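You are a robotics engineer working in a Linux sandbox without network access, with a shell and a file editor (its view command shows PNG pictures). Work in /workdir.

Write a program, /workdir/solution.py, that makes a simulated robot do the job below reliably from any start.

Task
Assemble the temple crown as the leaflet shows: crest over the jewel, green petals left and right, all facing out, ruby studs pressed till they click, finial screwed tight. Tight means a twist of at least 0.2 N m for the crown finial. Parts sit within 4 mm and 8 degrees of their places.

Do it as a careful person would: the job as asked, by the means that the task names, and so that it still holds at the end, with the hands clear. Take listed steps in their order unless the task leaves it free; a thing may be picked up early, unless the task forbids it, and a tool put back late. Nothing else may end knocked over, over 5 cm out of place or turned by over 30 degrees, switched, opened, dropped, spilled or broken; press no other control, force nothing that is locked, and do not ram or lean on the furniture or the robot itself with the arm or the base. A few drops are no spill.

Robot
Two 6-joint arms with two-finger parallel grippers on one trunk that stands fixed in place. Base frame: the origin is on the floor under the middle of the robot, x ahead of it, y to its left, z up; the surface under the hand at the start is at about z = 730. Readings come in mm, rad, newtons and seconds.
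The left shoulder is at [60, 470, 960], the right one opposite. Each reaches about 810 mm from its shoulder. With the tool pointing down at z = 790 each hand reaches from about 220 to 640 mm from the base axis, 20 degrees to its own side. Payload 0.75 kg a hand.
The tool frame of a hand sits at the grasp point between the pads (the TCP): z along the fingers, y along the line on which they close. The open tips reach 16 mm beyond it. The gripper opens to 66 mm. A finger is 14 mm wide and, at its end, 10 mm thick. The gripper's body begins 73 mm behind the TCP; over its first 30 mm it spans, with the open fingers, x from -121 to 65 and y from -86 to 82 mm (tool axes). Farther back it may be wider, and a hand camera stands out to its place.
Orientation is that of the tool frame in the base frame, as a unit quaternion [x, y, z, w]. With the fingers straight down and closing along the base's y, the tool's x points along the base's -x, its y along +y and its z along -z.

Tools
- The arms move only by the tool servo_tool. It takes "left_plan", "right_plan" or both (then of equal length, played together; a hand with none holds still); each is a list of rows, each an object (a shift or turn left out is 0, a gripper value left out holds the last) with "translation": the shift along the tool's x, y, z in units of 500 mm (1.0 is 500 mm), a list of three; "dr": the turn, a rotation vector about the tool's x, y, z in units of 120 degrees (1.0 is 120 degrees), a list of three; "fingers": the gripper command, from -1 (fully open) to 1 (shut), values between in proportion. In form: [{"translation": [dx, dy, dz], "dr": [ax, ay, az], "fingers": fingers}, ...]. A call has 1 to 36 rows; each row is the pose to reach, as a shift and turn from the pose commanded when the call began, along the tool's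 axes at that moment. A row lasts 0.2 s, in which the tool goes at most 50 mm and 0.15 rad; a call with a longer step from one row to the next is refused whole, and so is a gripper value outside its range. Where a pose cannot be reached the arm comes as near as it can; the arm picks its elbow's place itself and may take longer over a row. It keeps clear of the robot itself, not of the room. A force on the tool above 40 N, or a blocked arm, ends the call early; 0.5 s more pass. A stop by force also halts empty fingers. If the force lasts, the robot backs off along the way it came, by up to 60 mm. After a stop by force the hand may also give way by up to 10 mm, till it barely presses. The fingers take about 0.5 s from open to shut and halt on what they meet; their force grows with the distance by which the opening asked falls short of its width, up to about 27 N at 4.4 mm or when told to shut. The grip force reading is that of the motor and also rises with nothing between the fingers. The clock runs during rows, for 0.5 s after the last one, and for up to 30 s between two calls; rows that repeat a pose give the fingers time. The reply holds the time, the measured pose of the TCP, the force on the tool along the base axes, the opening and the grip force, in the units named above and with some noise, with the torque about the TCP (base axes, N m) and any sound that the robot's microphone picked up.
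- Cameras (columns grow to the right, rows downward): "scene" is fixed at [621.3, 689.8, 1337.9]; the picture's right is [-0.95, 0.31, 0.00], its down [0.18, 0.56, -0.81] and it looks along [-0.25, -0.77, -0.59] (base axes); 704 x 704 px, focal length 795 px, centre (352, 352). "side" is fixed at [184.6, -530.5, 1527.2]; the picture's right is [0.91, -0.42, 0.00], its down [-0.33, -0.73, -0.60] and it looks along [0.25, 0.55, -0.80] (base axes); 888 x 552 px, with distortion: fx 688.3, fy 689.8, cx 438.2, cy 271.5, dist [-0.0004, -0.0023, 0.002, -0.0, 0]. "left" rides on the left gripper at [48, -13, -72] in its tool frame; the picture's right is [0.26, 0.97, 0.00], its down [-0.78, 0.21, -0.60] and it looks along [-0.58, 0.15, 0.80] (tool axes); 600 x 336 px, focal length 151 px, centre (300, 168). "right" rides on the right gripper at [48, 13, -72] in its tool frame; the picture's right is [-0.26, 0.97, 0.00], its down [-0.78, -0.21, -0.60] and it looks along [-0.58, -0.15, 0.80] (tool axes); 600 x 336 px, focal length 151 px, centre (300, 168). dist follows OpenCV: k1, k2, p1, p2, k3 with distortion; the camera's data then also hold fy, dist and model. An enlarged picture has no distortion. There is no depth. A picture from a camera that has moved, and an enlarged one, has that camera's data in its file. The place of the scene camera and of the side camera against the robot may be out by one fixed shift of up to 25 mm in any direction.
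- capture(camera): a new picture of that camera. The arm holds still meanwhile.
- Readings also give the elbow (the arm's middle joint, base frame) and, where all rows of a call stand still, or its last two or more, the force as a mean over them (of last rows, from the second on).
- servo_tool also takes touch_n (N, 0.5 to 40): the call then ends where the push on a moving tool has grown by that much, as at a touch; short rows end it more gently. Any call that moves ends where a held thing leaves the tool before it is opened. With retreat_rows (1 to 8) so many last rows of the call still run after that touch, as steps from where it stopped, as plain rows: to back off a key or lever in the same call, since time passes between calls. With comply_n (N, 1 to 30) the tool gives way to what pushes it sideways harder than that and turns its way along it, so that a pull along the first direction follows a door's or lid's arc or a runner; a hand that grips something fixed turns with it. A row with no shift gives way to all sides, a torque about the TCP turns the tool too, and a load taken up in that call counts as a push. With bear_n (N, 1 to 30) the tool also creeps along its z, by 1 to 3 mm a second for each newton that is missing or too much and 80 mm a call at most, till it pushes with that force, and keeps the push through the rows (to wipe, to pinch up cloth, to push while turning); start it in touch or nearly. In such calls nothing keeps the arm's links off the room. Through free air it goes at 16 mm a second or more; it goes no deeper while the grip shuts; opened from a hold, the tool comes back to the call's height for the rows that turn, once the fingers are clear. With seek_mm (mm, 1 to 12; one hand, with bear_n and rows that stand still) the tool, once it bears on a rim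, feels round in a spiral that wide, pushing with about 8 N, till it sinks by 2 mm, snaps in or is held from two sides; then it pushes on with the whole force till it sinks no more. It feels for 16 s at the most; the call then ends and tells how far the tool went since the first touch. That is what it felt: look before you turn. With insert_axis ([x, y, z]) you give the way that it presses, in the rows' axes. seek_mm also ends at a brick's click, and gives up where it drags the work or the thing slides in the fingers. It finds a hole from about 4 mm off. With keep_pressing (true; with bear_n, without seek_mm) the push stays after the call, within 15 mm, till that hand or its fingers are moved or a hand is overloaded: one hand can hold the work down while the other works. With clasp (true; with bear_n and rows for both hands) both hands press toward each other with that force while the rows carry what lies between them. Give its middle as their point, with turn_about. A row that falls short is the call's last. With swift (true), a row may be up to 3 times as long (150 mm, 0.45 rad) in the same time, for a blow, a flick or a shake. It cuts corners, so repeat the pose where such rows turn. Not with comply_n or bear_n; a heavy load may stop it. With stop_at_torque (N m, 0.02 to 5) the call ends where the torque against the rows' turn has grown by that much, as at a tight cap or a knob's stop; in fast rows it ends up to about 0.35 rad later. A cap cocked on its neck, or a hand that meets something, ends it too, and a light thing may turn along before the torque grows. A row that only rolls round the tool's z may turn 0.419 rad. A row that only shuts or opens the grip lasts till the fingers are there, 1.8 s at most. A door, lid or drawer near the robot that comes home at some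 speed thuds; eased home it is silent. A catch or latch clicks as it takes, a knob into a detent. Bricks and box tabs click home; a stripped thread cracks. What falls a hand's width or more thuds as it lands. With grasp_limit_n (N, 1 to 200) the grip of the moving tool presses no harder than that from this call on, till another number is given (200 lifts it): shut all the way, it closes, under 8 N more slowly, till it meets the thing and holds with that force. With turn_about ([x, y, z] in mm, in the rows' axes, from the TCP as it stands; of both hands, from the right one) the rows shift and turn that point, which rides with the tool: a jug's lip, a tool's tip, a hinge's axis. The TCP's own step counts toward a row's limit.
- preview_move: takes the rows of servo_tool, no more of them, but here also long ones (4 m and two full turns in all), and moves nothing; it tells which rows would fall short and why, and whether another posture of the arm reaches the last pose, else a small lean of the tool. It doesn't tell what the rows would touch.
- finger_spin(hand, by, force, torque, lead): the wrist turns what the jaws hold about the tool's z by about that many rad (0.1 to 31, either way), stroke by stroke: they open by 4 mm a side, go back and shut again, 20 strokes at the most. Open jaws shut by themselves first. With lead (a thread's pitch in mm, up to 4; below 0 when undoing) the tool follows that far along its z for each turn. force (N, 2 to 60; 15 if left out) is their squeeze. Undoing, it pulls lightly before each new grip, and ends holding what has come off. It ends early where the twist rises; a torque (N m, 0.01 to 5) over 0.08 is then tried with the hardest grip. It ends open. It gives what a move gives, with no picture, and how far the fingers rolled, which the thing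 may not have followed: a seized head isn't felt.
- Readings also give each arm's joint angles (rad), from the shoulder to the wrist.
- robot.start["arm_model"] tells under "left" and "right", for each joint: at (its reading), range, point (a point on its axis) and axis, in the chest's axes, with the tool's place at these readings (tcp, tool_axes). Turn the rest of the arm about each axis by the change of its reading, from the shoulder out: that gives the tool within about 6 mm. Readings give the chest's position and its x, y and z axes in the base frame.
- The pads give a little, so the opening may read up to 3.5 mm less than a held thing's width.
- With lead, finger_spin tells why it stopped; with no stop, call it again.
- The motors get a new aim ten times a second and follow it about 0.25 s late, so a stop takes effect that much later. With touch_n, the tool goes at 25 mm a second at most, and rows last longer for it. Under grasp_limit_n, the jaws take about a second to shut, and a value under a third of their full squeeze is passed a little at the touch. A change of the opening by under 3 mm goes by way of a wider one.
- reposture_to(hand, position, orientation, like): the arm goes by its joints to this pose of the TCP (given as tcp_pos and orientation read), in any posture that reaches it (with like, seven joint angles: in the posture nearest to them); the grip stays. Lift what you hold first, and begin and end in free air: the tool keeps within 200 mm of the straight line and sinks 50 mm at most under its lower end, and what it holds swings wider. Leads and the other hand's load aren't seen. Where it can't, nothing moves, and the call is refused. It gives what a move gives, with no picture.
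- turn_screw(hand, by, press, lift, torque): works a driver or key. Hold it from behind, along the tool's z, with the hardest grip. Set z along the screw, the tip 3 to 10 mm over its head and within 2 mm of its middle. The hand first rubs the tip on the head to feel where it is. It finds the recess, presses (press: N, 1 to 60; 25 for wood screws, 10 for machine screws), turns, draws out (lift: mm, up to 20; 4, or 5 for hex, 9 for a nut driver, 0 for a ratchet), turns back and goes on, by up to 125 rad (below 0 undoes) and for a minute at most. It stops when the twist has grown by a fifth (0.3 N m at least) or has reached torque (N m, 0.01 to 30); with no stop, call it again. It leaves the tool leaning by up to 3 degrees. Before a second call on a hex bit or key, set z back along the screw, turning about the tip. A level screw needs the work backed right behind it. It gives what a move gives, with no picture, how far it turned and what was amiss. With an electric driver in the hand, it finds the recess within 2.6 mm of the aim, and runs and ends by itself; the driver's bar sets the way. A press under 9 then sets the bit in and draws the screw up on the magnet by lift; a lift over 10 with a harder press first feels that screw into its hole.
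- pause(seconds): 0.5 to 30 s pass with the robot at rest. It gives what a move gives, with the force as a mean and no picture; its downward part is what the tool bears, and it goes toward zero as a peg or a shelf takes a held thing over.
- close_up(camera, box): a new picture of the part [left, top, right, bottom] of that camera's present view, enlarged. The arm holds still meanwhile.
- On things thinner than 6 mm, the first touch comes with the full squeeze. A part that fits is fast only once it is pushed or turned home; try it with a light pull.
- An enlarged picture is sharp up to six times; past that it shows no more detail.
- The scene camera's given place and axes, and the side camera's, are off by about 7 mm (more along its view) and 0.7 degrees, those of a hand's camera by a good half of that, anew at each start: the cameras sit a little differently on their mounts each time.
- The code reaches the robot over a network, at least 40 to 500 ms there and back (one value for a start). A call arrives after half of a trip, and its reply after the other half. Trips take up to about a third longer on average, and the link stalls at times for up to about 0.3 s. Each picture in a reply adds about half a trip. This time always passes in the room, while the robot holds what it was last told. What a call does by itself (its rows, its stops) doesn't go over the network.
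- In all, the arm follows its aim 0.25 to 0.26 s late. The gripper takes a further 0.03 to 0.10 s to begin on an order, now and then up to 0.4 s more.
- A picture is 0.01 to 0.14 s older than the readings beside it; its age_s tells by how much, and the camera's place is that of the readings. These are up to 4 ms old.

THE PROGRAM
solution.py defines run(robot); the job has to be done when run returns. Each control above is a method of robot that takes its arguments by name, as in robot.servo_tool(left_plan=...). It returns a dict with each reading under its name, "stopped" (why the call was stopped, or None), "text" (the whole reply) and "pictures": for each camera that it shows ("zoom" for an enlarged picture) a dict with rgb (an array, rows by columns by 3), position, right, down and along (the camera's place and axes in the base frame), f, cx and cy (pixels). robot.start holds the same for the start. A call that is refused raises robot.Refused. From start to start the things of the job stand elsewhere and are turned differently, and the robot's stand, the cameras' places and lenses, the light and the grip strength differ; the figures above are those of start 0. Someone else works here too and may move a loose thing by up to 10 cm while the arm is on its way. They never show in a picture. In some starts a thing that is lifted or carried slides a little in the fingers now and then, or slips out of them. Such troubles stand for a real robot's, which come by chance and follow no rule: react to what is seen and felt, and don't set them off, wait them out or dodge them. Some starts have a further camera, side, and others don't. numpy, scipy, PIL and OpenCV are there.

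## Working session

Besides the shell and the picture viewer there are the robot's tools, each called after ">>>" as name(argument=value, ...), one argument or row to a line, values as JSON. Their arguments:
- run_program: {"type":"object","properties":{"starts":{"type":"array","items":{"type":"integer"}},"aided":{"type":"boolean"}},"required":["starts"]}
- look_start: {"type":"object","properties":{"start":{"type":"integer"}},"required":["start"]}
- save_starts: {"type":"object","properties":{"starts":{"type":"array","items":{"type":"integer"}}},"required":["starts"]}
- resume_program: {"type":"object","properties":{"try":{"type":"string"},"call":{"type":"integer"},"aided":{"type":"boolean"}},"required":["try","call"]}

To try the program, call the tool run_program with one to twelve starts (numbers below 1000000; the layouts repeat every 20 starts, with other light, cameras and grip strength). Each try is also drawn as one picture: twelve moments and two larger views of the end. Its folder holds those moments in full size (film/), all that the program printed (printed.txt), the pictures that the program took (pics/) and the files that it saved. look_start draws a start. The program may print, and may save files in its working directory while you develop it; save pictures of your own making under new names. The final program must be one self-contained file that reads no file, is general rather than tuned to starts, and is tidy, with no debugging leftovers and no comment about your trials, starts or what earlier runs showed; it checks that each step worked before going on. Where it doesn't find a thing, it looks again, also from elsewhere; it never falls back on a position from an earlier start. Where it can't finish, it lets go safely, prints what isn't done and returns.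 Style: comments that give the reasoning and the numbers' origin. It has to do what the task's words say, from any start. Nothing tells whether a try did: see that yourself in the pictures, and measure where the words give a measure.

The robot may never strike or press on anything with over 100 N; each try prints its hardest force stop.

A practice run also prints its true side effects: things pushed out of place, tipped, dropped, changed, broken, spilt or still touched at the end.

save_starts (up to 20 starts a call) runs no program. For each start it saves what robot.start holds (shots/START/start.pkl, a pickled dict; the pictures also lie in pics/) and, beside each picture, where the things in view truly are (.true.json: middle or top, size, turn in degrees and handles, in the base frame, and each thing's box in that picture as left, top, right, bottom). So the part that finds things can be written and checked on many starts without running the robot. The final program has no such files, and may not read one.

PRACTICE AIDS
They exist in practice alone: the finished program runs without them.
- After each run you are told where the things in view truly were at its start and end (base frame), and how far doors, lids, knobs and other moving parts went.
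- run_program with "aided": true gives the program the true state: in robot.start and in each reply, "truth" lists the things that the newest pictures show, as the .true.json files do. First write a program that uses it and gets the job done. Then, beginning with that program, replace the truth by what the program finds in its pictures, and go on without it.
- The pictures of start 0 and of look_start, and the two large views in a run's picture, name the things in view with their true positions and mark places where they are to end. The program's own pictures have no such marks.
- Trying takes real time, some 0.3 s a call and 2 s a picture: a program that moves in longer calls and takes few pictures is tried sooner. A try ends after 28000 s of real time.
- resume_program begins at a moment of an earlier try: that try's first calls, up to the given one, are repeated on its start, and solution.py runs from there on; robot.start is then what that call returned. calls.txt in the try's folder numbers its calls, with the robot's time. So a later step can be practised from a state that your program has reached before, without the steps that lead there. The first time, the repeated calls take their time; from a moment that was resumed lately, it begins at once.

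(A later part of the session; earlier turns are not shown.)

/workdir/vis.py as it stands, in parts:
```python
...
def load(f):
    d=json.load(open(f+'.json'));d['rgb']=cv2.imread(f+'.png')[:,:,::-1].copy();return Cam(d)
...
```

```bash
cd /workdir; cat src/b_vision.py src/c_tray.py
```

```text
# ---------------------------------------------------------------------------------------------
# Pictures and the fitting of outlines to them
# ---------------------------------------------------------------------------------------------

class View:
    """A picture with the pose T of its camera (x right, y down, z along the view)."""

    def __init__(self, picture, T=None):
        self.rgb = np.asarray(picture["rgb"])
        u, _, vt = np.linalg.svd(np.array([picture[k] for k in ("right", "down", "along")]).T)
        self.told = pose(picture["position"], u @ vt)
        self.T = self.told if T is None else T
        self.f = picture["f"]
        self.c = np.array([picture["cx"], picture["cy"]]) - 0.5  # pixel centres are whole numbers
        self.size = np.array(self.rgb.shape[1::-1])

    @property
    def eye(self):
        return self.T[:3, 3]

    def at(self, T):
        other = copy.copy(self)
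        other.T = T
        return other

    def local(self, P):
        return (np.asarray(P, float) - self.eye) @ self.T[:3, :3]

    def project(self, P):
        d = self.local(P)
        return d[..., :2] / np.maximum(d[..., 2:], 1e-3) * self.f + self.c

    def ray(self, u):
        u = (np.asarray(u, float) - self.c) / self.f
        return np.concatenate([u, np.ones_like(u[..., :1])], -1) @ self.T[:3, :3].T

    def on_level(self, u, z):
        d = self.ray(u)
        return self.eye + d * (z - self.eye[2]) / np.minimum(d[..., 2:], -1e-6)

    def sees(self, P, margin=3):
        u = self.project(P)
        return (self.local(P)[..., 2] > 10) & np.all((u > margin) & (u < self.size - 1 - margin), -1)

    def colours(self, P):
        return sample(self.rgb, self.project(P)[None])[0].astype(np.float32)


def sample(image, u):
    u = u.astype(np.float32)
    return cv2.remap(image, u[..., 0], u[..., 1], cv2.INTER_LINEAR, borderMode=cv2.BORDER_REPLICATE)


def log_colours(rgb):
    """log(red / green) and log(blue / green), which shade leaves alone; +8 calms the dark noise."""
    r, g, b = np.moveaxis(np.log(np.asarray(rgb, np.float32) + 8), -1, 0)
    return r - g, b - g


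def ramp(v, low, high):
    return np.clip((v - low) / (high - low), 0, 1)


def purple(rgb):
    """1 on the mat (log colours about 0.4 and 0.7), 0 on wood, gold and white."""
    r, b = log_colours(rgb)
    return ramp(np.minimum(b, 2 * r + 0.1), 0.15, 0.4)


# An outline is an array with a row for each point: place (3), direction of the edge (3), outward
# direction (3), and the kind of edge.
ON_MAT, ANY = 0, 1


def rows(P, along, out, kind):
    P = np.asarray(P, float)
    return np.c_[P, np.broadcast_to(along, P.shape), np.broadcast_to(out, P.shape), np.full(len(P), kind)]


def line(a, b, n, out, kind):
    a, b = np.asarray(a, float), np.asarray(b, float)
    return rows(a + (b - a) * (np.arange(n)[:, None] + 0.5) / n, unit(b - a), out, kind)


def circle(centre, radius, n, kind):
    a = np.arange(n) * 2 * np.pi / n
    out = np.c_[np.cos(a), np.sin(a), 0 * a]
    return rows(centre + radius * out, np.cross(Z, out), out, kind)


def placed(T, E):
    R = T[:3, :3].T
    return np.c_[apply(T, E[:, :3]), E[:, 3:6] @ R, E[:, 6:9] @ R, E[:, 9]]


def edge_normals(view, E):
    u = view.project(E[:, :3])
    t = unit(view.project(E[:, :3] + 0.05 * E[:, 3:6]) - u)
    n = np.c_[t[:, 1], -t[:, 0]]
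    outward = ((view.project(E[:, :3] + 0.05 * E[:, 6:9]) - u) * n).sum(1)
    return u, n * np.where(outward < 0, -1, 1)[:, None]


def find_edges(view, E, reach):
    """Searches across each outline point for its edge: pixel, normal, and whether one was found."""
    u, n = edge_normals(view, E)
    s = np.arange(-reach - 3, reach + 3.01, 0.5)
    image = view.rgb.astype(np.float32)
    across = u[:, None] + s[:, None] * n[:, None]
    along = np.c_[-n[:, 1], n[:, 0]][:, None]
    profile = sum(sample(image, across + k * along) for k in (-1, 0, 1)) / 3
    fall = np.zeros_like(profile)
    fall[:, 1:-1] = profile[:, :-2] - profile[:, 2:]
    mat = purple(profile)
    meets_mat = np.zeros_like(mat)
    meets_mat[:, 4:-4] = mat[:, 8:] * (1 - mat[:, :-8]) * (profile[:, :-8, 0] > profile[:, 8:, 0])
    on_mat = E[:, 9:] == ON_MAT
    strength = np.where(on_mat, fall[..., 1], np.sqrt((fall ** 2).mean(-1)))
    peak = np.zeros_like(strength)
    middle = strength[:, 6:-6]
    peak[:, 6:-6] = np.maximum(middle, 0) * (middle >= strength[:, 5:-7]) * (middle > strength[:, 7:-5])
    peak *= ~on_mat | (meets_mat > 0.4)
    i = (np.sqrt(peak) * np.exp(-0.5 * (s / reach) ** 2)).argmax(1).clip(1, len(s) - 2)
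    k = np.arange(len(u))
    a, b, c = (strength[k, i + j] for j in (-1, 0, 1))
    offset = s[i] + 0.5 * np.clip(0.5 * (a - c) / np.minimum(a - 2 * b + c, -1e-6), -0.5, 0.5)
    return u + n * offset[:, None], n, peak[k, i] > 6  # the grain gives steps of up to 6 levels


class Fit:
    """Pose T of a thing, its information (outer axes), and how many outline points agree."""

    def __init__(self, T, information, hits, sought):
        self.T, self.information, self.hits = T, information, hits
        self.share = hits / max(sought, 1)


def fit_outline(views, outline, T, reaches, prior):
    """Moves the pose T until outline(eye in the thing's frame) lies on the pictures' edges.

    reaches: how far each round searches, in pixels.  prior: information that holds T where it is."""
    start, information, hits, sought = T, prior, 0, 0
    for reach in reaches:
        found, sought = [], 0
        for view in views:
            model = outline(apply(inv(T), view.eye))
            E = placed(T, model)
            seen = view.sees(E[:, :3]) & ~hidden_by_fingers(view, E[:, :3])
            if seen.any():
                u, n, ok = find_edges(view, E[seen], reach)
                found.append((view, model[seen][ok, :3], u[ok], n[ok]))
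                sought += seen.sum()
        if sum(len(f[1]) for f in found) < 6:
            return Fit(T, prior, 0, sought)
        for scale in (reach / 2, reach / 3, reach / 4, reach / 4):
            J, r = [], []
            for view, points, u, n in found:
                P = apply(T, points)
                d = view.local(P)
                slope = np.c_[n, -(n * d[:, :2]).sum(1) / d[:, 2]] * view.f / d[:, 2:] @ view.T[:3, :3].T
                J.append(np.c_[slope, np.cross(P - T[:3, 3], slope)])
                r.append(((u - view.project(P)) * n).sum(1))
            J, r = np.vstack(J), np.concatenate(r)
            weight = 1 / (1 + (r / max(scale, 0.4)) ** 2) / max(scale, 1) ** 2
            information = J.T @ (J * weight[:, None]) + prior
            step = np.linalg.solve(information, J.T @ (r * weight) - prior @ gap(start, T))
            T = pose(T[:3, 3] + step[:3], rot(step[3:]) @ T[:3, :3])
        hits = int((np.abs(r) < max(1.0, reach / 3)).sum())
    return Fit(T, information, hits, sought)


def belief(mm, degrees):
    """Information for a pose that is known to so many mm and degrees (one value or three each)."""
    return np.diag(1 / np.r_[np.ones(3) * mm, np.ones(3) * np.asarray(degrees) * DEG] ** 2)


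def hidden_by_fingers(view, P):
    """Which points lie behind a finger of the hand that took the picture."""
    hidden = np.zeros(len(P), bool)
    d = view.local(P)
    for planes in getattr(view, "fingers", ()):
        # The sight line t * d, 0 < t < 1, is inside the finger between its last entry and first exit.
        speed = d @ planes[:, :3].T
        t = -planes[:, 3] / np.where(np.abs(speed) < 1e-9, 1e-9, speed)
        enters = np.where(speed < 0, t, 0).max(1)
        leaves = np.where(speed >= 0, t, 1).min(1)
        hidden |= enters < np.minimum(leaves, 1)
    return hidden


# ---------------------------------------------------------------------------------------------
# The tray.  All measures come from outlines fitted to many pictures.
# ---------------------------------------------------------------------------------------------

BASE_RADIUS, BASE_TOP, SLOT_RADIUS = 62.0, 36.0, 52.0
SPINDLE_RADIUS, SPINDLE_TOP = 3.0, 171.0
MAT = (-119.0, 239.0, -363.6, 363.6)  # x from, x to, y from, y to
TABLE = -15.0                         # the table's level under the mat
# Racks: middle x, y, half length along x, along y, height.
RACKS = np.array([[-50, -220, 12, 95, 20], [20, -220, 12, 95, 20], [100, -160, 12, 25, 20],
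                  [175, -275, 15, 30, 40], [130, 0, 11, 70, 12], [180, 0, 11, 70, 12]], float)


def rack_edges():
    """The racks' edges, each with the normals of its two faces."""
    E, faces = [], []
    for x, y, hx, hy, height in RACKS:
        half = np.array([hx, hy, (height - 1) / 2])  # the lowest mm is lost in the mat's shadow
        middle = np.array([x, y, height - half[2]])
        for k, a, b in itertools.product(range(3), (-1, 1), (-1, 1)):
            along, n1, n2 = np.eye(3)[k], a * np.eye(3)[k - 1], b * np.eye(3)[k - 2]
            centre, reach = middle + (n1 + n2) * half, along * (half - 1)
            count = int(half[k] / 3.5) + 1
            E.append(line(centre - reach, centre + reach, count, n1 + n2, ON_MAT))
            faces += [(n1, n2)] * count
    return np.vstack(E), np.array(faces)


def flat_edges():
    """The mat's border, and the mouths of the eight slots (17 x 7 mm)."""
    x0, x1, y0, y1 = MAT
    corners = np.array([[x0, y0, -0.8], [x1, y0, -0.8], [x1, y1, -0.8], [x0, y1, -0.8]])
    border = [line(a, b, int(norm(b - a) / 14), np.cross(Z, unit(b - a)), ON_MAT)
              for a, b in zip(corners, np.roll(corners, -1, 0))]
    mouth = np.vstack([line([3.5 * s, -7, 0], [3.5 * s, 7, 0], 6, s * X, ANY) for s in (-1, 1)]
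                      + [line([-2, 8.5 * s, 0], [2, 8.5 * s, 0], 3, s * Y, ANY) for s in (-1, 1)])
    return np.vstack(border), np.vstack([placed(slot(a), mouth) for a in range(0, 360, 45)])


def slot(degrees):
    """Pose of a leaf that sits in this slot of the base; a leaf shows its face along its own -x."""
    return pose(SLOT_RADIUS * heading(degrees * DEG) + BASE_TOP * Z, rz(degrees * DEG + np.pi))


RACK_EDGES, RACK_FACES = rack_edges()
MAT_BORDER, SLOT_MOUTHS = flat_edges()
BASE_RIM = circle((BASE_TOP - 0.35) * Z, BASE_RADIUS, 90, ON_MAT)


def tray_outline(eye, bare_base=False):
    """What of the tray stands out against the mat; the slots count only while they are empty."""
    facing = np.einsum("nij,nj->ni", RACK_FACES, eye - RACK_EDGES[:, :3]) > 0
    E = [RACK_EDGES[facing[:, 0] != facing[:, 1]], MAT_BORDER]
    if bare_base:
        E += [BASE_RIM[((eye - BASE_RIM[:, :3]) * BASE_RIM[:, 6:9]).sum(1) < -10], SLOT_MOUTHS]
    return np.vstack(E)


def contrast(view, mat, E, cameras):
    """For each camera pose, how many outline points have the mat outside and none inside."""
    u, n = edge_normals(view, E)
    depth = view.local(E[:, :3])[:, 2:]
    score = 0
    for side in (1, -1):
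        P = view.eye + view.ray(u + 2.5 * side * n) * depth
        d = (P - cameras[:, None, :3, 3]) @ cameras[:, :3, :3]
        score = score + side * sample(mat, d[..., :2] / np.maximum(d[..., 2:], 1) * view.f + view.c).sum(1)
    return score


def fit_tray(view, reaches, bare_base=False, prior=belief(30, 10)):
    """The view with its camera where the tray shows it to be, and the fit."""
    fit = fit_outline([view], lambda eye: tray_outline(eye, bare_base), np.eye(4), reaches, prior)
    return view.at(inv(fit.T) @ view.T), fit


def search_tray(view, cameras, bare_base):
    """Like fit_tray, starting from the most promising of many camera poses."""
    E = tray_outline(view.eye)
    E = E[view.sees(E[:, :3], -30) & ~hidden_by_fingers(view, E[:, :3])][::2]
    if not len(E):
        return fit_tray(view, [2])
    mat = cv2.GaussianBlur(purple(view.rgb), (0, 0), 1.5)
    score = np.concatenate([contrast(view, mat, E, cameras[i:i + 2000]) for i in range(0, len(cameras), 2000)])
    tries = []
    for _ in range(4):
        best = cameras[score.argmax()]
        tries.append(fit_tray(view.at(best), [7, 6, 5, 4, 3, 2], bare_base))
        aim = np.linalg.norm(cameras[:, :3, 3] + 300 * cameras[:, :3, 2] - best[:3, 3] - 300 * best[:3, 2], axis=1)
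        score[aim < 15] = -np.inf
    return max(tries, key=lambda t: t[1].hits)


def find_tray(view):
    """A fixed camera's view in the tray frame; the tray is sought all over the arms' reach."""
    nominal = pose([370, -20, 745])  # the mat lies 15 mm over the table
    best = None
    for yaw in np.arange(-20, 21, 5) * DEG:
        start = view.at(inv(nominal @ pose(R=rz(yaw))) @ view.told)
        cameras = np.array([shifted(start.T, [x, y, 0]) for x in range(-150, 151, 5) for y in range(-200, 201, 5)])
        found = search_tray(start, cameras, True)
        if best is None or found[1].hits > best[1].hits:
            best = found
    return best
```

```bash
cd /workdir; cat ex.py; cat em2.py; cat mont.py
```

```text
import numpy as np, pickle, time
from scipy.spatial.transform import Rotation as Rot
def Rz(a): return Rot.from_euler('z',a,degrees=True).as_matrix()
def Ry(a): return Rot.from_euler('y',a,degrees=True).as_matrix()
def Rx(a): return Rot.from_euler('x',a,degrees=True).as_matrix()
DOWN=np.diag([-1.,1,-1])
class Arm:
    def __init__(s,robot,h):
        s.robot=robot;s.h=h;s.r=robot.start;s.read(robot.start);s.cp=s.p.copy();s.cR=s.R.copy()
    def read(s,r):
        s.r=r;s.p=np.array(r[s.h+'_tcp_pos']);s.R=Rot.from_quat(r[s.h+'_orientation']).as_matrix();s.q=np.array(r[s.h+'_joint angles']);s.F=np.array(r[s.h+'_wrist_force'])
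    def rows(s,ps,Rs,f=None):
        out=[]
        for p,R in zip(ps,Rs):
            d={'translation':list(s.cR.T@(p-s.cp)/500),'dr':list(Rot.from_matrix(s.cR.T@R).as_rotvec()/np.radians(120))}
            if f is not None:d['fingers']=f
            out.append(d)
        return out
    def go(s,p,R=None,f=None,step=30,hold=0,**k):
        p=np.array(p,float);R=s.cR if R is None else R
        rv=Rot.from_matrix(s.cR.T@R).as_rotvec()
        n=int(max(1,np.ceil(np.linalg.norm(p-s.cp)/step),np.ceil(np.linalg.norm(rv)/0.14)))
        ts=list(np.arange(1,n+1)/n)+[1]*hold
        ps=[s.cp+(p-s.cp)*t for t in ts];Rs=[s.cR@Rot.from_rotvec(rv*t).as_matrix() for t in ts]
        return s.path(ps,Rs,f,**k)
    def path(s,ps,Rs,f=None,**k):
        r=s.robot.servo_tool(**{s.h+'_plan':s.rows(ps,Rs,f)},**k)
        s.cp=np.array(ps[-1],float);s.cR=Rs[-1];s.read(r);return r
    def show(s,t=''):
        print(t,s.h,'cmd',s.cp.round(1),'err',(s.p-s.cp).round(1),'rot',np.degrees(Rot.from_matrix(s.R@s.cR.T).as_rotvec()).round(2),'F',s.F,'t',s.r['clock'],s.r['stopped'],list(s.r['pictures']))
def rz(a): c,s=np.cos(a),np.sin(a);return np.array([[c,-s,0],[s,c,0],[0,0,1]])
def ry(a): c,s=np.cos(a),np.sin(a);return np.array([[c,0,s],[0,1,0],[-s,0,c]])
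SH={'left':np.array([60,470,960.]),'right':np.array([60,-470,960.])}
L1=np.hypot(300,60);A1=np.arctan2(60,300);L2=300.;L3=199.7
def fk(h,q):
    sg=1 if h=='right' else -1
    R=rz(sg*q[0])@ry(q[1]);p=SH[h]+R@[60,0,300]
    R=R@ry(q[2]);p=p+R@[0,0,L2]
    R=R@rz(sg*q[3])@ry(q[4])@rz(sg*q[5])
    return p+R@[0,0,L3],R
def ik(h,p,R,flip=False):
    sg=1 if h=='right' else -1
    w=p-R[:,2]*L3-SH[h];az=np.arctan2(w[1],w[0]);r=np.hypot(w[0],w[1]);d=np.linalg.norm(w)
    c=(d*d-L1*L1-L2*L2)/(2*L1*L2)
    if abs(c)>1:return None
    e=np.arccos(c);q2=np.arctan2(r,w[2])-np.arctan2(L2*np.sin(e),L1+L2*np.cos(e))-A1;q3=e+A1
    M=(rz(az)@ry(q2+q3)).T@R
    s=-1 if flip else 1
    q5=s*np.arccos(np.clip(M[2,2],-1,1));q4=np.arctan2(s*M[1,2],s*M[0,2]);q6=np.arctan2(s*M[2,1],-s*M[2,0])
    return np.array([sg*az,q2,q3,sg*q4,q5,sg*q6])
def q6(q): return np.array(q)[[0,1,3,4,5,6]]
def proj(c,P):
    d=np.atleast_2d(P)-c['position'];z=d@c['along']
    return np.c_[d@c['right']/z*c['f']+c['cx'],d@c['down']/z*c['f']+c['cy']]
def zoom(robot,cam,c,P,k):
    u=proj(c,P)[0];h,w=c['rgb'].shape[:2];a=np.array([w,h])/k/2
    u=np.clip(u,a,np.array([w,h])-a)
    return robot.close_up(camera=cam,box=[float(x) for x in np.r_[u-a,u+a]])['pictures']['zoom']
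def gojoint(A,q1,f=None,hold=2):
    q0=ik(A.h,A.cp,A.cR)
    n=2
    while True:
        P=[fk(A.h,q0+(q1-q0)*t) for t in np.arange(n+1)/n]
        if max(max(np.linalg.norm(a[0]-b[0])/40,Rot.from_matrix(a[1].T@b[1]).magnitude()/0.14) for a,b in zip(P,P[1:]))<1:break
        n+=1
    P=P[1:]+[P[-1]]*hold
    for i in range(0,len(P),36):
        r=A.path([p[0] for p in P[i:i+36]],[p[1] for p in P[i:i+36]],f)
    return r
from vis import *
from ex import *
D,V=pickle.load(open('ba.pkl','rb'))
for run in ['006_start0','006_start7']:
  for h in ['right','left']:
    W=[v for v in V if v[0]==run and v[2]==h and v[7]>200]
    A=[];b=[];dat=[]
    for v in W:
        r=v[3];c0=v[4][0];p=np.array(r[h+'_tcp_pos']);R=Rot.from_quat(r[h+'_orientation']).as_matrix();c=c0.moved(v[5])
        A.append(np.c_[R,np.eye(3)]);b.append(c0.p+v[6]-p);dat.append((p,R,c0.p+v[6],c0.R,c.p+v[6]-[0,0,.8],c.R))
    A=np.vstack(A);b=np.concatenate(b);x=np.linalg.lstsq(A,b,rcond=None)[0];print(run,h,x.round(2),(A@x-b).std().round(2))
    e=(A@x-b).reshape(-1,3);print(np.array([d[1].T@k for d,k in zip(dat,e)])[:6].round(1).tolist())
    Rc=Rot.from_matrix([d[1].T@d[3] for d in dat]).mean().as_matrix();print(Rc.round(4).tolist());t=np.array([48,13 if h=='right' else -13,-72])
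    def res(x,mode):
        out=[]
        for p,R,p0,R0,p1,R1 in dat:
            if mode&1:R=R0@Rc.T
            if mode&2:p=p0-R@t
            q=ik(h,p,R);P,RR=fk(h,q+x[:6]+x[18:24]*(q-[.8,.3,1.4,0,1.2,0])*(mode>>2))
            Q=Rot.from_rotvec(x[15:18]).as_matrix();P=SH[h]+Q@(P-SH[h])+x[12:15];RR=Q@RR
            pc=P+RR@(t+x[6:9]);Rcc=RR@Rot.from_rotvec(x[9:12]).as_matrix()@Rc
            w=Rot.from_matrix(R1@Rcc.T).as_rotvec()
            out.append(np.r_[p1-pc+np.cross(w,P-pc),w*200])
        return np.array(out)
    for mode in (0,1,3,7):
        s=least_squares(lambda x:np.r_[res(x,mode).ravel(),x*np.r_[[1]*6,[.02]*3,[20]*3,[.05]*3,[10]*3,[10]*6]],np.zeros(24),loss='soft_l1',f_scale=.5)
        print(' mode',mode,'med',np.median(abs(res(s.x,mode)),0).round(2),'cam',s.x[6:9].round(1),s.x[12:15].round(1),(s.x[15:18]*1000).round(0))
import sys,cv2,numpy as np
def mont(ims,out,cols=2,w=None,labels=None):
    ims=[cv2.imread(f) if isinstance(f,str) else f for f in ims]
    if w: ims=[cv2.resize(i,(w,int(i.shape[0]*w/i.shape[1])),interpolation=cv2.INTER_AREA if w<i.shape[1] else cv2.INTER_CUBIC) for i in ims]
    H=max(i.shape[0] for i in ims);W=max(i.shape[1] for i in ims)
    rows=(len(ims)+cols-1)//cols
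    g=np.zeros((rows*H,cols*W,3),np.uint8)
    for k,i in enumerate(ims):
        i=i.copy()
        if labels: cv2.putText(i,str(labels[k]),(4,16),0,0.55,(0,0,255),2)
        g[k//cols*H:k//cols*H+i.shape[0],k%cols*W:k%cols*W+i.shape[1]]=i
    cv2.imwrite(out,g)
if __name__=='__main__':
    import os
    mont(sys.argv[4:],sys.argv[1],int(sys.argv[2]),int(sys.argv[3]) or None,[os.path.basename(f)[:-4] for f in sys.argv[4:]])
```

```bash
cd /workdir; ls runs/002_start0/pics | head -50; python3 mont.py v/leaf.png 3 600 runs/002_start0/pics/00[2-7]*_zoom.png; python3 mont.py v/parts.png 4 450 runs/002_start0/pics/00[89]*_zoom.png runs/002_start0/pics/01[0-7]*_zoom.png
```

```text
000_left.json
000_left.png
000_right.json
000_right.png
000_scene.json
000_scene.png
000_side.json
000_side.png
001_zoom.json
001_zoom.png
002_zoom.json
002_zoom.png
003_zoom.json
003_zoom.png
004_zoom.json
004_zoom.png
005_zoom.json
005_zoom.png
006_zoom.json
006_zoom.png
007_zoom.json
007_zoom.png
008_zoom.json
008_zoom.png
009_zoom.json
009_zoom.png
010_zoom.json
010_zoom.png
011_zoom.json
011_zoom.png
012_zoom.json
012_zoom.png
013_zoom.json
013_zoom.png
014_zoom.json
014_zoom.png
015_zoom.json
015_zoom.png
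016_zoom.json
016_zoom.png
017_zoom.json
017_zoom.png
```

View /workdir/v/leaf.png

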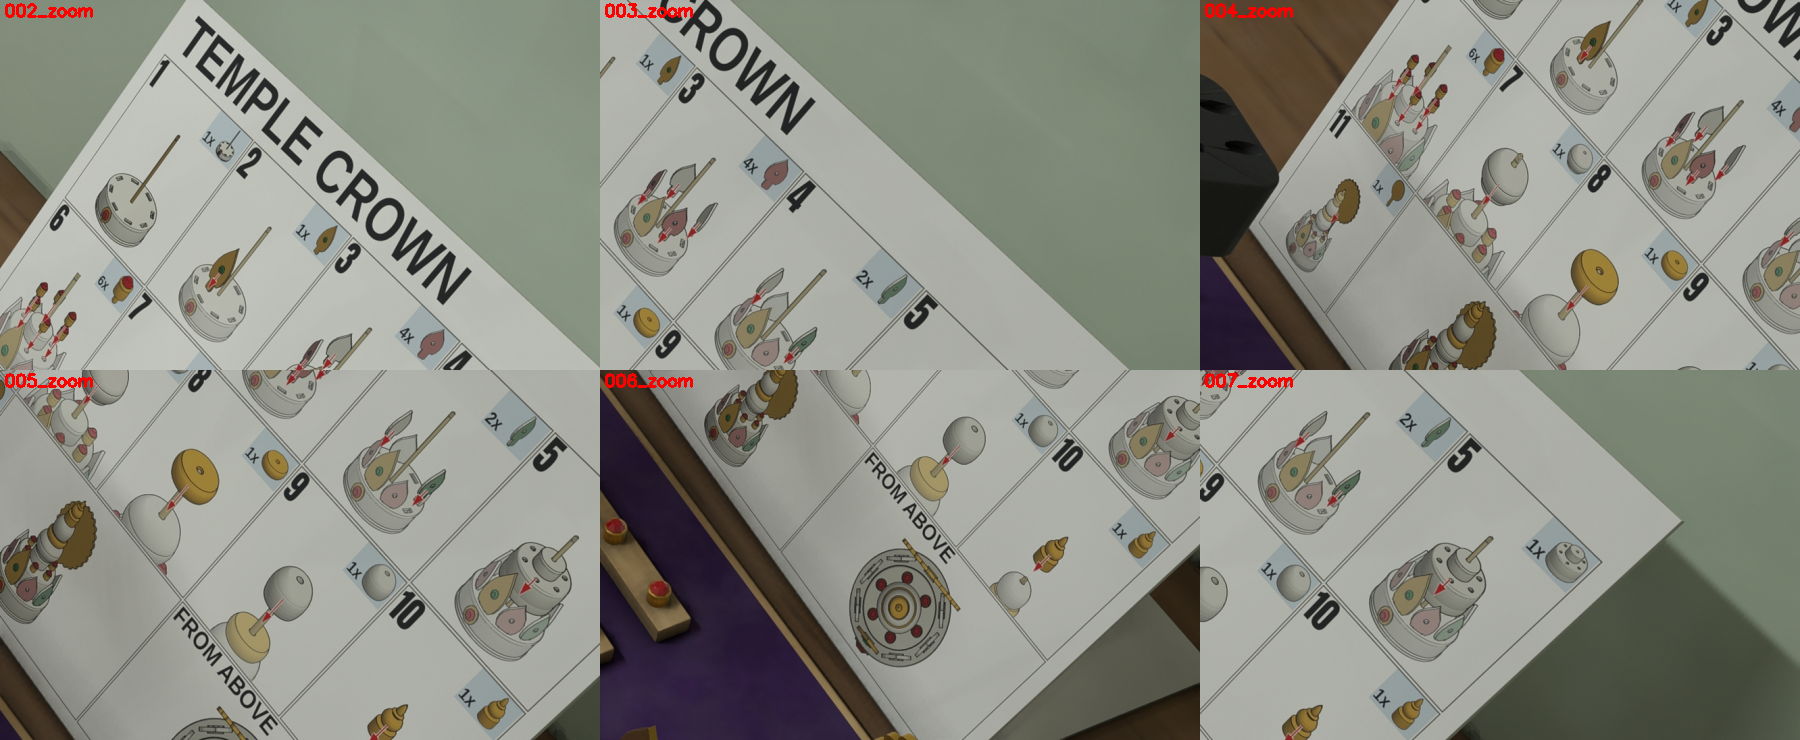

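View /workdir/v/parts.png

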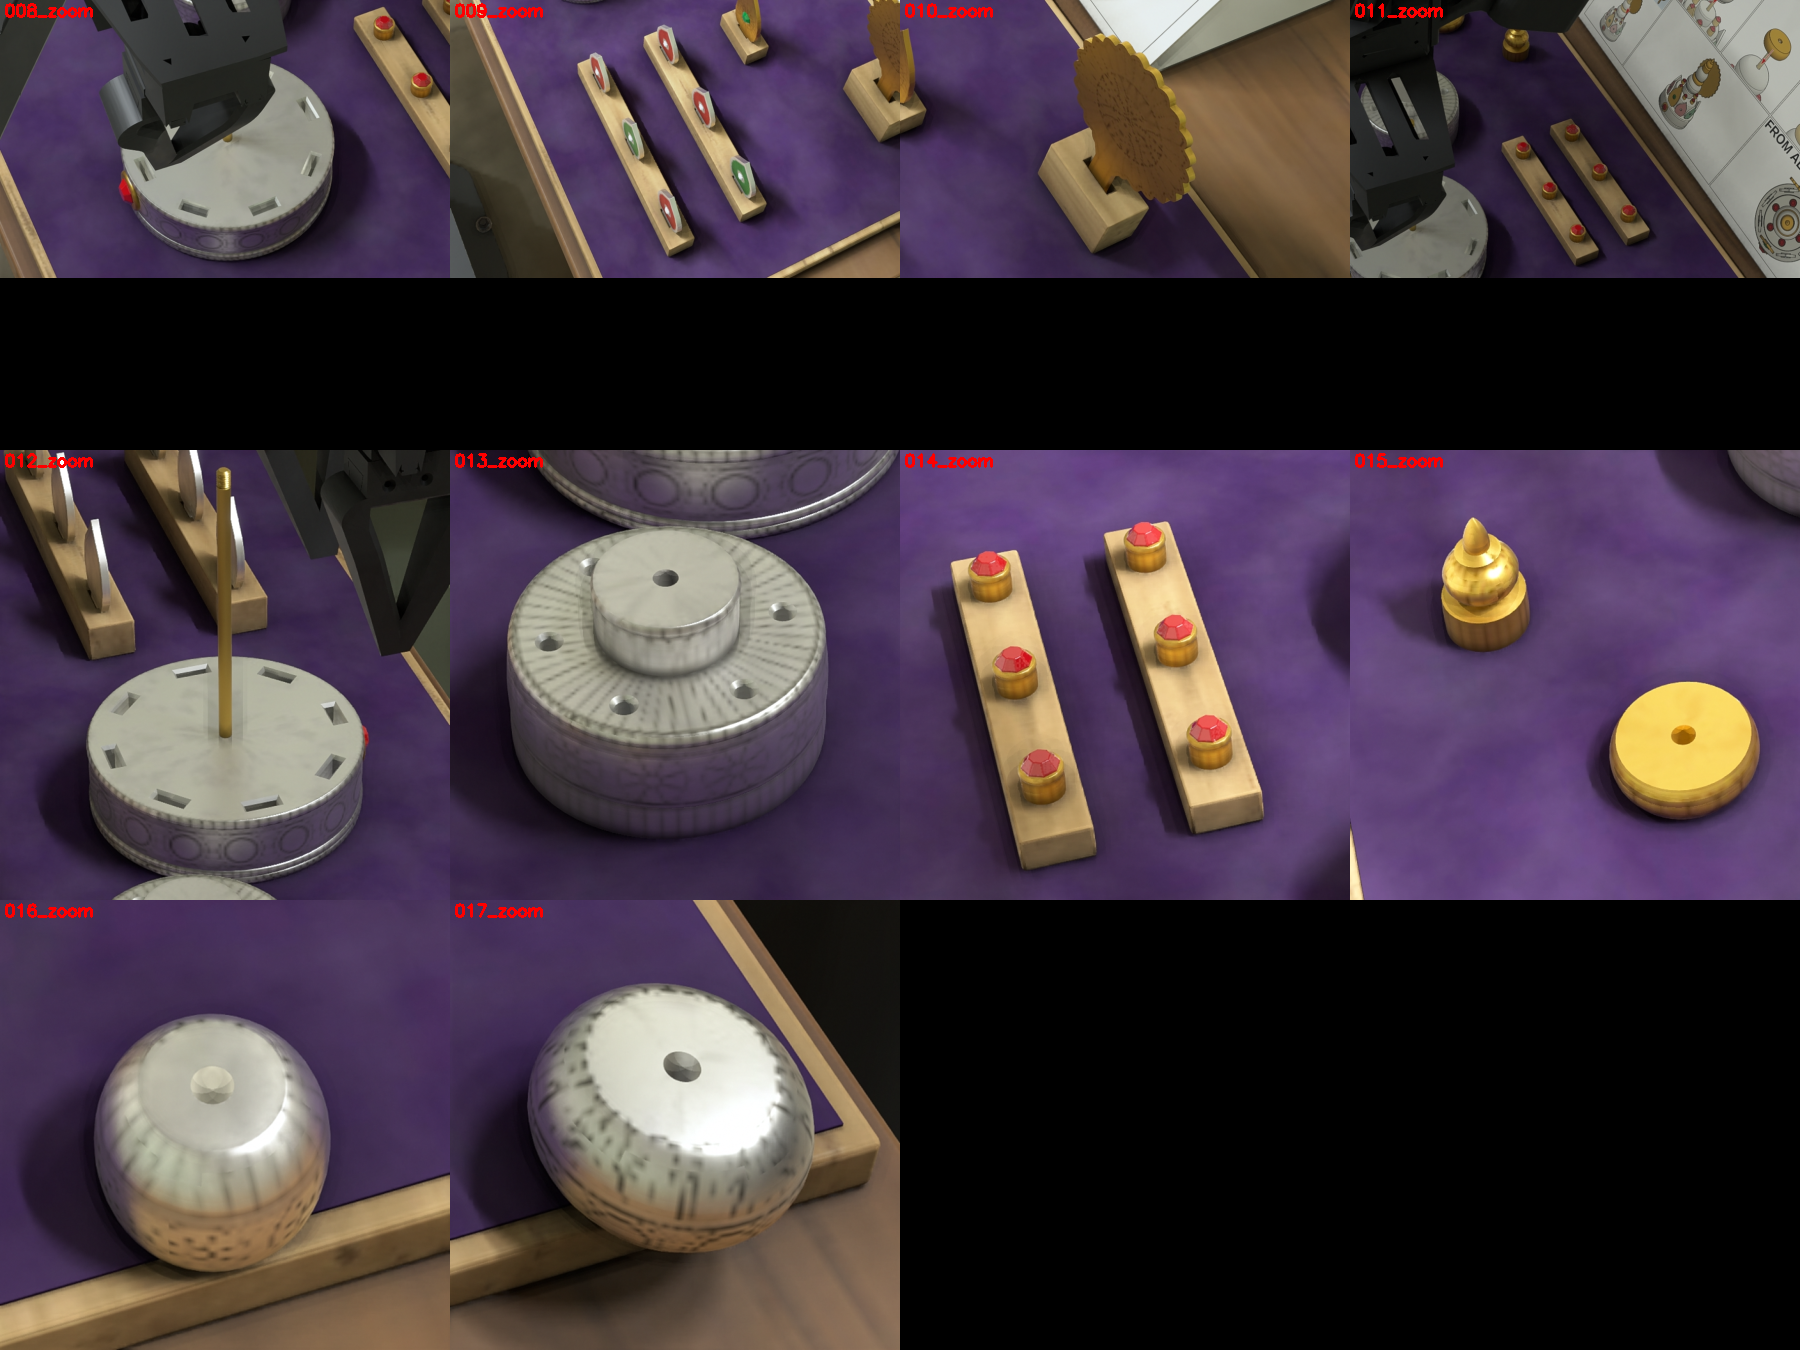

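View /workdir/start0/pics/000_scene.png

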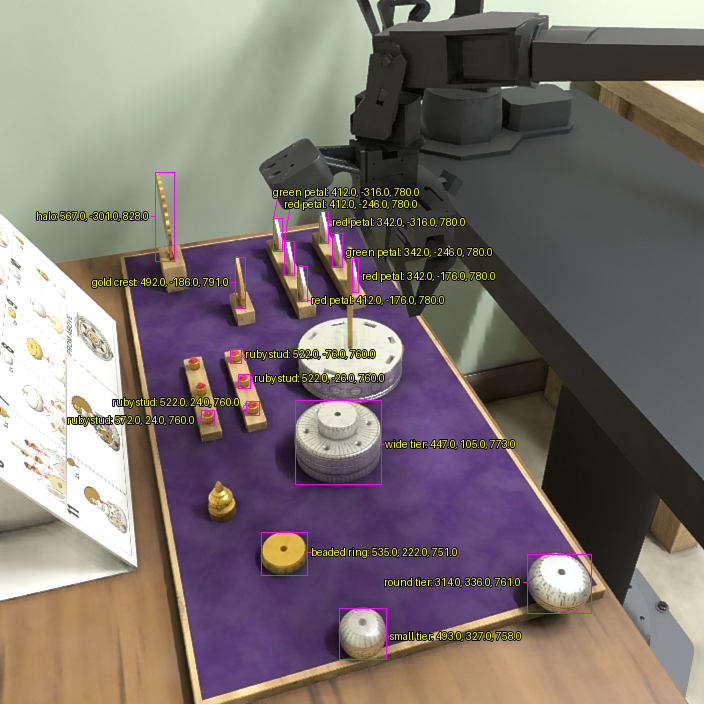

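```bash
cd /workdir; cat > t3.py <<'E'
import pickle,numpy as np
B,L=pickle.load(open('runs/006_start0/log.pkl','rb'))
h,r,q,p=L[3]
for k,v in r.items():
    if k!='pictures': print(k,repr(v)[:600])
print({k:v for k,v in p[1].items() if k!='rgb'})
s=pickle.load(open('shots/0/start.pkl','rb'))
print(s.keys()); print({k:v for k,v in s['pictures']['left'].items() if k!='rgb'}); print(s['arm_model']['left'])
E
python3 t3.py; ls runs runs/006_start0; head -20 runs/006_start0/calls.txt; tail -30 solution.py
```

```text
stopped None
text 'clock: 20.8\nleft_tcp_pos: [249.5, 399.2, 1049.7]\nleft_orientation: [-0.001, 1.0, -0.006, 0.003]\nleft_wrist_force: [-0.2, -0.4, 0.8]\nleft_mean force: [1.24, -1.08, 0.57]\nleft_moment: [0.02, 0.01, 0.04]\nleft_gripper_width: 66.0\nleft_finger_force: 0.0\nleft_joint angles: [0.347, -0.527, 0.0, 2.098, 0.009, 1.564, 0.349]\nleft_elbow: [-33.6, 505.6, 1250.3]\nright_tcp_pos: [398.6, -160.2, 975.5]\nright_orientation: [0.115, 0.99, 0.085, -0.013]\nright_wrist_force: [1.8, 3.0, -0.3]\nright_mean force: [2.01, 1.91, -0.86]\nright_moment: [-0.02, -0.04, -0.04]\nright_gripper_width: 65.8\nright_fin
clock 20.8
left_tcp_pos [249.5, 399.2, 1049.7]
left_orientation [-0.001, 1.0, -0.006, 0.003]
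left_wrist_force [-0.2, -0.4, 0.8]
left_mean force [1.24, -1.08, 0.57]
left_moment [0.02, 0.01, 0.04]
left_gripper_width 66.0
left_finger_force 0.0
left_joint angles [0.347, -0.527, 0.0, 2.098, 0.009, 1.564, 0.349]
left_elbow [-33.6, 505.6, 1250.3]
right_tcp_pos [398.6, -160.2, 975.5]
right_orientation [0.115, 0.99, 0.085, -0.013]
right_wrist_force [1.8, 3.0, -0.3]
right_mean force [2.01, 1.91, -0.86]
right_moment [-0.02, -0.04, -0.04]
right_gripper_width 65.8
right_finger_force 0.0
right_joint angles [0.682, 0.291, 0.0, 1.475, 0.145, 1.274, 0.878]
right_elbow [169.6, -378.6, 1232.3]
chest position [-0.1, -0.0, 960.0]
chest axes [[1.0, 0.0, 0.0], [0.0, 1.0, 0.0], [0.0, 0.0, 1.0]]
truth [{'name': 'red petal', 'centre': [342.0, -176.0, 780.0], 'size': [36.0, 4.0, 61.0], 'yaw': -90.0, 'tilt': 0, 'foot_top_z': [750.0, 811.0]}, {'name': 'green petal', 'centre': [342.0, -246.0, 780.0], 'size': [36.0, 4.0, 61.0], 'yaw': -90.0, 'tilt': 0, 'foot_top_z': [750.0, 811.0]}, {'name': 'red petal', 'centre': [342.0, -316.0, 780.0], 'size': [36.0, 4.0, 61.0], 'yaw': -90.0, 'tilt': 0, 'foot_top_z': [750.0, 811.0]}, {'name': 'red petal', 'centre': [412.0, -176.0, 780.0], 'size': [36.0, 4.0, 61.0], 'yaw': -90.0, 'tilt': 0, 'foot_top_z': [750.0, 811.0]}, {'name': 'red petal', 'centre': [412.0, -
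{'position': array([ 356.1, -149.1, 1050.7]), 'right': array([0.4719, 0.8688, 0.1495]), 'down': array([ 0.7109, -0.4753,  0.5184]), 'along': array([ 0.5214, -0.1383, -0.842 ]), 'f': 452.9, 'cx': 304.5, 'cy': 404.4, 'age_s': 0.035}
dict_keys(['stopped', 'text', 'clock', 'left_tcp_pos', 'left_orientation', 'left_wrist_force', 'left_moment', 'left_gripper_width', 'left_finger_force', 'left_joint angles', 'left_elbow', 'right_tcp_pos', 'right_orientation', 'right_wrist_force', 'right_moment', 'right_gripper_width', 'right_finger_force', 'right_joint angles', 'right_elbow', 'chest position', 'chest axes', 'pictures', 'arm_model'])
{'position': array([ 349.3,  119.3, 1038.2]), 'right': array([-0.2539,  0.967 ,  0.0219]), 'down': array([0.7859, 0.1931, 0.5876]), 'along': array([ 0.5639,  0.1664, -0.8089]), 'f': 151.0, 'cx': 300.0, 'cy': 168.0, 'age_s': 0.037}
{'at': [0.78854, 0.44803, 0.0, 1.25402, 0.0, 1.46398, 0.78522], 'range': [[-3.05433, 3.05433], [-1.81514, 1.22173], [0.0, 0.0], [0.03491, 3.10669], [-3.05433, 3.05433], [-1.8326, 2.19911], [-3.05433, 3.05433]], 'point': [[60.0, 470.0, -48.1], [60.0, 470.0, 0.0], [60.0, 470.0, 0.0], [189.5, 339.7, 244.6], [329.2, 199.1, 218.4], [399.1, 128.8, 205.3], [397.3, 130.6, 100.6]], 'axis': [[0.0, 0.0, -1.0], [0.7093, 0.7049, 0.0], [0.0, 0.0, 0.0], [0.7093, 0.7049, 0.0], [-0.6989, 0.7032, 0.1309], [0.7093, 0.7049, 0.0], [0.0172, -0.0173, 0.9997]], 'slides': [False, False, False, False, False, False, False], 'tcp': [395.8, 132.3, 5.6], 'tool_axes': [[-0.9999, 0.0023, 0.0165], [0.0026, 0.9998, 0.0173], [-0.0164, 0.0173, -0.9997]]}
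runs:
002_start0
003_start0
004_start0
005_start0
006_start0
006_start7

runs/006_start0:
calls.txt
film
film.png
log.pkl
pics
printed.txt
solution.py
1 2.9 s servo_tool
2 7.3 s servo_tool
3 8.4 s pause
4 8.5 s close_up
5 8.6 s close_up
6 12.5 s servo_tool
7 13.6 s pause
8 13.7 s close_up
9 13.8 s close_up
10 16.4 s servo_tool
11 17.6 s pause
12 17.7 s close_up
13 17.8 s close_up
14 19.6 s servo_tool
15 20.8 s pause
16 20.8 s close_up
17 20.9 s close_up
18 26.0 s servo_tool
19 27.2 s pause
20 27.2 s close_up
        P=[fk(A.h,q0+(q1-q0)*t) for t in np.arange(n+1)/n]
        if max(max(np.linalg.norm(a[0]-b[0])/40,Rot.from_matrix(a[1].T@b[1]).magnitude()/0.14) for a,b in zip(P,P[1:]))<1:break
        n+=1
    P=P[1:]+[P[-1]]*hold
    for i in range(0,len(P),36):
        r=A.path([p[0] for p in P[i:i+36]],[p[1] for p in P[i:i+36]],f)
    return r
def run(robot):
    L=Arm(robot,'left');R=Arm(robot,'right')
    rng=np.random.default_rng(int(robot.start['pictures']['scene']['f']*10))
    log=[]
    cr=[t for t in robot.start['truth'] if t['name']=='gold crest'][0]['centre']
    B=np.array([cr[0]-100,cr[1]+160,780.])
    for A,O,sg in [(R,L,-1),(L,R,1)]:
        O.go([250,-sg*400,1050],DOWN)
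        n=0
        while n<(30 if A is R else 16):
            tg=B+[rng.uniform(-50,170),rng.uniform(-280,60) if A is R else rng.uniform(-60,120),0] if n%2 else B
            az=np.degrees(np.arctan2(*(tg-SH[A.h])[[1,0]]))
            Rm=Rz(az+rng.uniform(-70,70))@Ry(-rng.uniform(0,45))@Rz(rng.uniform(-150,150))@DOWN
            p=tg-Rm[:,2]*rng.uniform(120,220)-Rm[:,0]*rng.uniform(0,50)
            q=ik(A.h,p,Rm)
            if q is None or q[2]<0.8 or q[1]>1.1 or abs(q[3])>1.5 or not 0.3<q[4]<2.1 or abs(q[5])>2.9 or p[2]<940:continue
            qa=ik(A.h,A.cp,A.cR)
            if min(fk(A.h,qa+(q-qa)*t)[0][2] for t in np.linspace(0,1,20))<938:continue
            gojoint(A,q);A.read(robot.pause(seconds=0.6));A.show(n)
            a=robot.close_up(camera=A.h,box=[0,0,600,336])['pictures']['zoom']
            b=zoom(robot,A.h,a,tg,3)
            log.append((A.h,dict(A.r),q,[a,b]));n+=1
    pickle.dump((B,log),open('log.pkl','wb'))
```

```bash
cd /workdir; cat > t3.py <<'E'
import pickle,numpy as np
for i in range(20):
    s=pickle.load(open(f'shots/{i}/start.pkl','rb'))
    print(i,s['chest position'],s['arm_model']['left']['point'][1],s['arm_model']['right']['point'][1],s['left_tcp_pos'],s['right_tcp_pos'],list(s['pictures']),s['pictures']['left']['f'],s['pictures']['left']['rgb'].shape,s['pictures']['scene']['position'],s['pictures']['scene']['rgb'].shape)
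E
python3 t3.py; cat runs/005_start0/printed.txt | head -90; cat runs/005_start0/solution.py | sed -n '/^def run/,$p'
```

```text
0 [-0.1, -0.0, 960.0] [60.0, 470.0, 0.0] [60.0, -470.0, 0.0] [395.6, 132.3, 965.5] [300.0, -187.9, 1075.6] ['scene', 'right', 'left', 'side'] 151.0 (336, 600, 3) [ 621.3  689.8 1337.9] (704, 704, 3)
1 [-0.1, -0.1, 959.9] [60.0, 470.0, 0.0] [60.0, -470.0, 0.0] [327.1, 134.4, 1057.2] [324.3, -138.9, 993.6] ['scene', 'right', 'left', 'side'] 151.0 (336, 600, 3) [ 603.2  757.  1360.8] (704, 704, 3)
2 [0.1, -0.1, 960.0] [60.0, 470.0, 0.0] [60.0, -470.0, 0.0] [343.4, 83.1, 1023.4] [344.4, -236.9, 1086.3] ['scene', 'right', 'left', 'side'] 151.0 (336, 600, 3) [ 599.5 -455.9 1586.2] (704, 704, 3)
3 [0.1, 0.1, 960.0] [60.0, 470.0, 0.0] [60.0, -470.0, 0.0] [319.6, 150.7, 1008.3] [262.8, -120.5, 1074.6] ['scene', 'right', 'left', 'side'] 151.0 (336, 600, 3) [ 156.9  802.9 1227.1] (704, 704, 3)
4 [0.0, -0.1, 960.0] [60.0, 470.0, 0.0] [60.0, -470.0, 0.0] [333.3, 119.0, 1036.3] [325.2, -137.1, 1003.1] ['scene', 'right', 'left', 'side'] 151.0 (336, 600, 3) [ 662.9 -425.9 1578.7] (704, 704, 3)
5 [-0.2, -0.0, 959.9] [60.0, 470.0, 0.0] [60.0, -470.0, 0.0] [347.9, 61.7, 1022.4] [324.2, -264.4, 1087.9] ['scene', 'right', 'left', 'side'] 151.0 (336, 600, 3) [ 673.   695.7 1204.3] (704, 704, 3)
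6 [-0.1, 0.1, 960.0] [60.0, 470.0, 0.0] [60.0, -470.0, 0.0] [268.2, 110.7, 1076.6] [310.3, -169.6, 1055.6] ['scene', 'right', 'left', 'side'] 151.0 (336, 600, 3) [ 362.   677.  1473.9] (704, 704, 3)
7 [0.1, 0.2, 960.1] [60.0, 470.0, 0.0] [60.0, -470.0, 0.0] [333.9, 116.0, 1015.3] [370.7, -191.0, 992.9] ['scene', 'right', 'left', 'side'] 151.0 (336, 600, 3) [ 191.2  736.9 1406.2] (704, 704, 3)
8 [0.1, -0.1, 959.8] [60.0, 470.0, 0.0] [60.0, -470.0, 0.0] [343.0, 79.9, 966.1] [402.5, -271.5, 1041.0] ['scene', 'right', 'left', 'side'] 151.0 (336, 600, 3) [ 572.2 -489.3 1562.9] (704, 704, 3)
9 [-0.1, -0.0, 960.0] [60.0, 470.0, 0.0] [60.0, -470.0, 0.0] [334.0, 114.3, 1018.2] [313.0, -164.3, 1091.1] ['scene', 'right', 'left', 'side'] 151.0 (336, 600, 3) [ 612.2  601.6 1475. ] (704, 704, 3)
10 [-0.1, -0.0, 960.1] [60.0, 470.0, 0.0] [60.0, -470.0, 0.0] [276.0, 88.4, 1064.5] [311.9, -166.2, 1083.2] ['scene', 'right', 'left', 'side'] 151.0 (336, 600, 3) [ 206.9  804.7 1076.3] (704, 704, 3)
11 [-0.0, -0.1, 960.1] [60.0, 470.0, 0.0] [60.0, -470.0, 0.0] [320.1, 151.0, 1031.9] [322.1, -145.7, 1042.4] ['scene', 'right', 'left', 'side'] 151.0 (336, 600, 3) [ 564.3  670.7 1427.7] (704, 704, 3)
12 [-0.0, 0.1, 959.9] [60.0, 470.0, 0.0] [60.0, -470.0, 0.0] [346.0, 67.8, 965.7] [352.1, -225.4, 1072.9] ['scene', 'right', 'left', 'side'] 151.0 (336, 600, 3) [ 471.9  688.3 1414.7] (704, 704, 3)
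13 [-0.1, 0.1, 960.0] [60.0, 470.0, 0.0] [60.0, -470.0, 0.0] [328.1, 131.4, 1046.8] [376.4, -180.7, 988.1] ['scene', 'right', 'left', 'side'] 151.0 (336, 600, 3) [ 171.4  669.2 1428. ] (704, 704, 3)
14 [-0.0, 0.0, 960.0] [60.0, 470.0, 0.0] [60.0, -470.0, 0.0] [324.8, 140.5, 1050.8] [327.5, -131.5, 989.1] ['scene', 'right', 'left', 'side'] 151.0 (336, 600, 3) [ 431.4 -457.2 1585.2] (704, 704, 3)
15 [-0.0, 0.1, 959.9] [60.0, 470.0, 0.0] [60.0, -470.0, 0.0] [344.0, 79.7, 966.2] [350.8, -227.0, 1053.3] ['scene', 'right', 'left', 'side'] 151.0 (336, 600, 3) [ 148.7  735.6 1221.9] (704, 704, 3)
16 [0.1, -0.0, 960.0] [60.0, 470.0, 0.0] [60.0, -470.0, 0.0] [327.5, 133.2, 1052.5] [268.7, -106.3, 1070.5] ['scene', 'right', 'left', 'side'] 151.0 (336, 600, 3) [ 718.   713.2 1376.7] (704, 704, 3)
17 [-0.1, -0.1, 960.2] [60.0, 470.0, 0.0] [60.0, -470.0, 0.0] [346.3, 66.0, 1006.9] [345.8, -234.1, 1025.2] ['scene', 'right', 'left', 'side'] 151.0 (336, 600, 3) [ 477.7 -536.8 1549.4] (704, 704, 3)
18 [0.1, 0.0, 959.9] [60.0, 470.0, 0.0] [60.0, -470.0, 0.0] [351.5, 30.0, 986.0] [428.9, -385.8, 1014.1] ['scene', 'right', 'left', 'side'] 151.0 (336, 600, 3) [-281.8  894.6 2019.3] (704, 704, 3)
19 [-0.1, 0.0, 960.0] [60.0, 470.0, 0.0] [60.0, -470.0, 0.0] [273.7, 95.0, 1055.8] [310.9, -168.5, 1082.4] ['scene', 'right', 'left', 'side'] 151.0 (336, 600, 3) [ 568.1  710.1 1096.6] (704, 704, 3)
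[ 0.20965525  0.5774892  -0.78901895]
[0.8318564  0.0582207  1.82187245 0.18800302 0.90761237 1.08381971]
 right cmd [ 330. -130.  980.] err [-0.4  2.3 -3.6] rot [-0.55  0.35 -0.1 ] F [3.  4.7 0.8] t 6.8 None []
[0.8318564  0.0582207  1.82187245 0.18800302 0.90761237 1.08381971]
 right cmd [ 330. -130.  980.] err [-0.3  1.9 -3.7] rot [-0.29  0.39  0.02] F [3.5 4.2 0.3] t 8.8 None []
[ 0.8318564   0.0582207   1.82187245  0.18800302  0.90761237 -0.48697662]
 right cmd [ 330. -130.  980.] err [-0.4  1.  -3.7] rot [-0.37  0.39 -0.13] F [ 1.6  3.4 -1.1] t 12.6 None []
[ 0.8318564   0.0582207   1.82187245  0.18800302  0.90761237 -0.48697662]
 right cmd [ 330. -130.  980.] err [-1.   0.6 -3.8] rot [-0.52  0.56 -0.01] F [ 1.6  2.9 -0.7] t 14.6 None []
[ 0.8318564   0.0582207   1.82187245  0.18800302  0.90761237 -2.05777295]
 right cmd [ 330. -130.  980.] err [-0.1  1.  -2.9] rot [-0.31  0.28 -0.  ] F [0.7 1.4 0.1] t 18.4 None []
def run(robot):
    L=Arm(robot,'left');R=Arm(robot,'right')
    log=[]
    sc=robot.start['pictures']['scene'];sd=robot.start['pictures']['side']
    L.go([300,330,1000],DOWN)
    P=np.array([330,-130,980.])
    for cam,c in [('side',sd)]:
      v=P-c['position'];v/=np.linalg.norm(v)
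      print(v)
    # tool z square to the line of sight of the scene camera
    v=P-sc['position'];v/=np.linalg.norm(v)
    z=np.array([0,0,-1.]);z-=v*(z@v);z/=np.linalg.norm(z)
    for k,(ang,f) in enumerate([(90,-1),(90,1),(0,1),(0,-1),(-90,-1)]):
        x=v;y=np.cross(z,x);Rm=np.c_[x,y,z]@Rz(ang)
        if k==0:R.go(P,DOWN@Rz(60))
        print(ik('right',P,Rm))
        R.go(P,Rm,f=f,hold=3);R.show()
        log.append((dict(R.r),zoom(robot,'scene',sc,P-Rm[:,2]*80,3),zoom(robot,'scene',sc,P-Rm[:,2]*30,6)))
    R.go([330,-200,1000],DOWN)
    pickle.dump(log,open('log.pkl','wb'))
```

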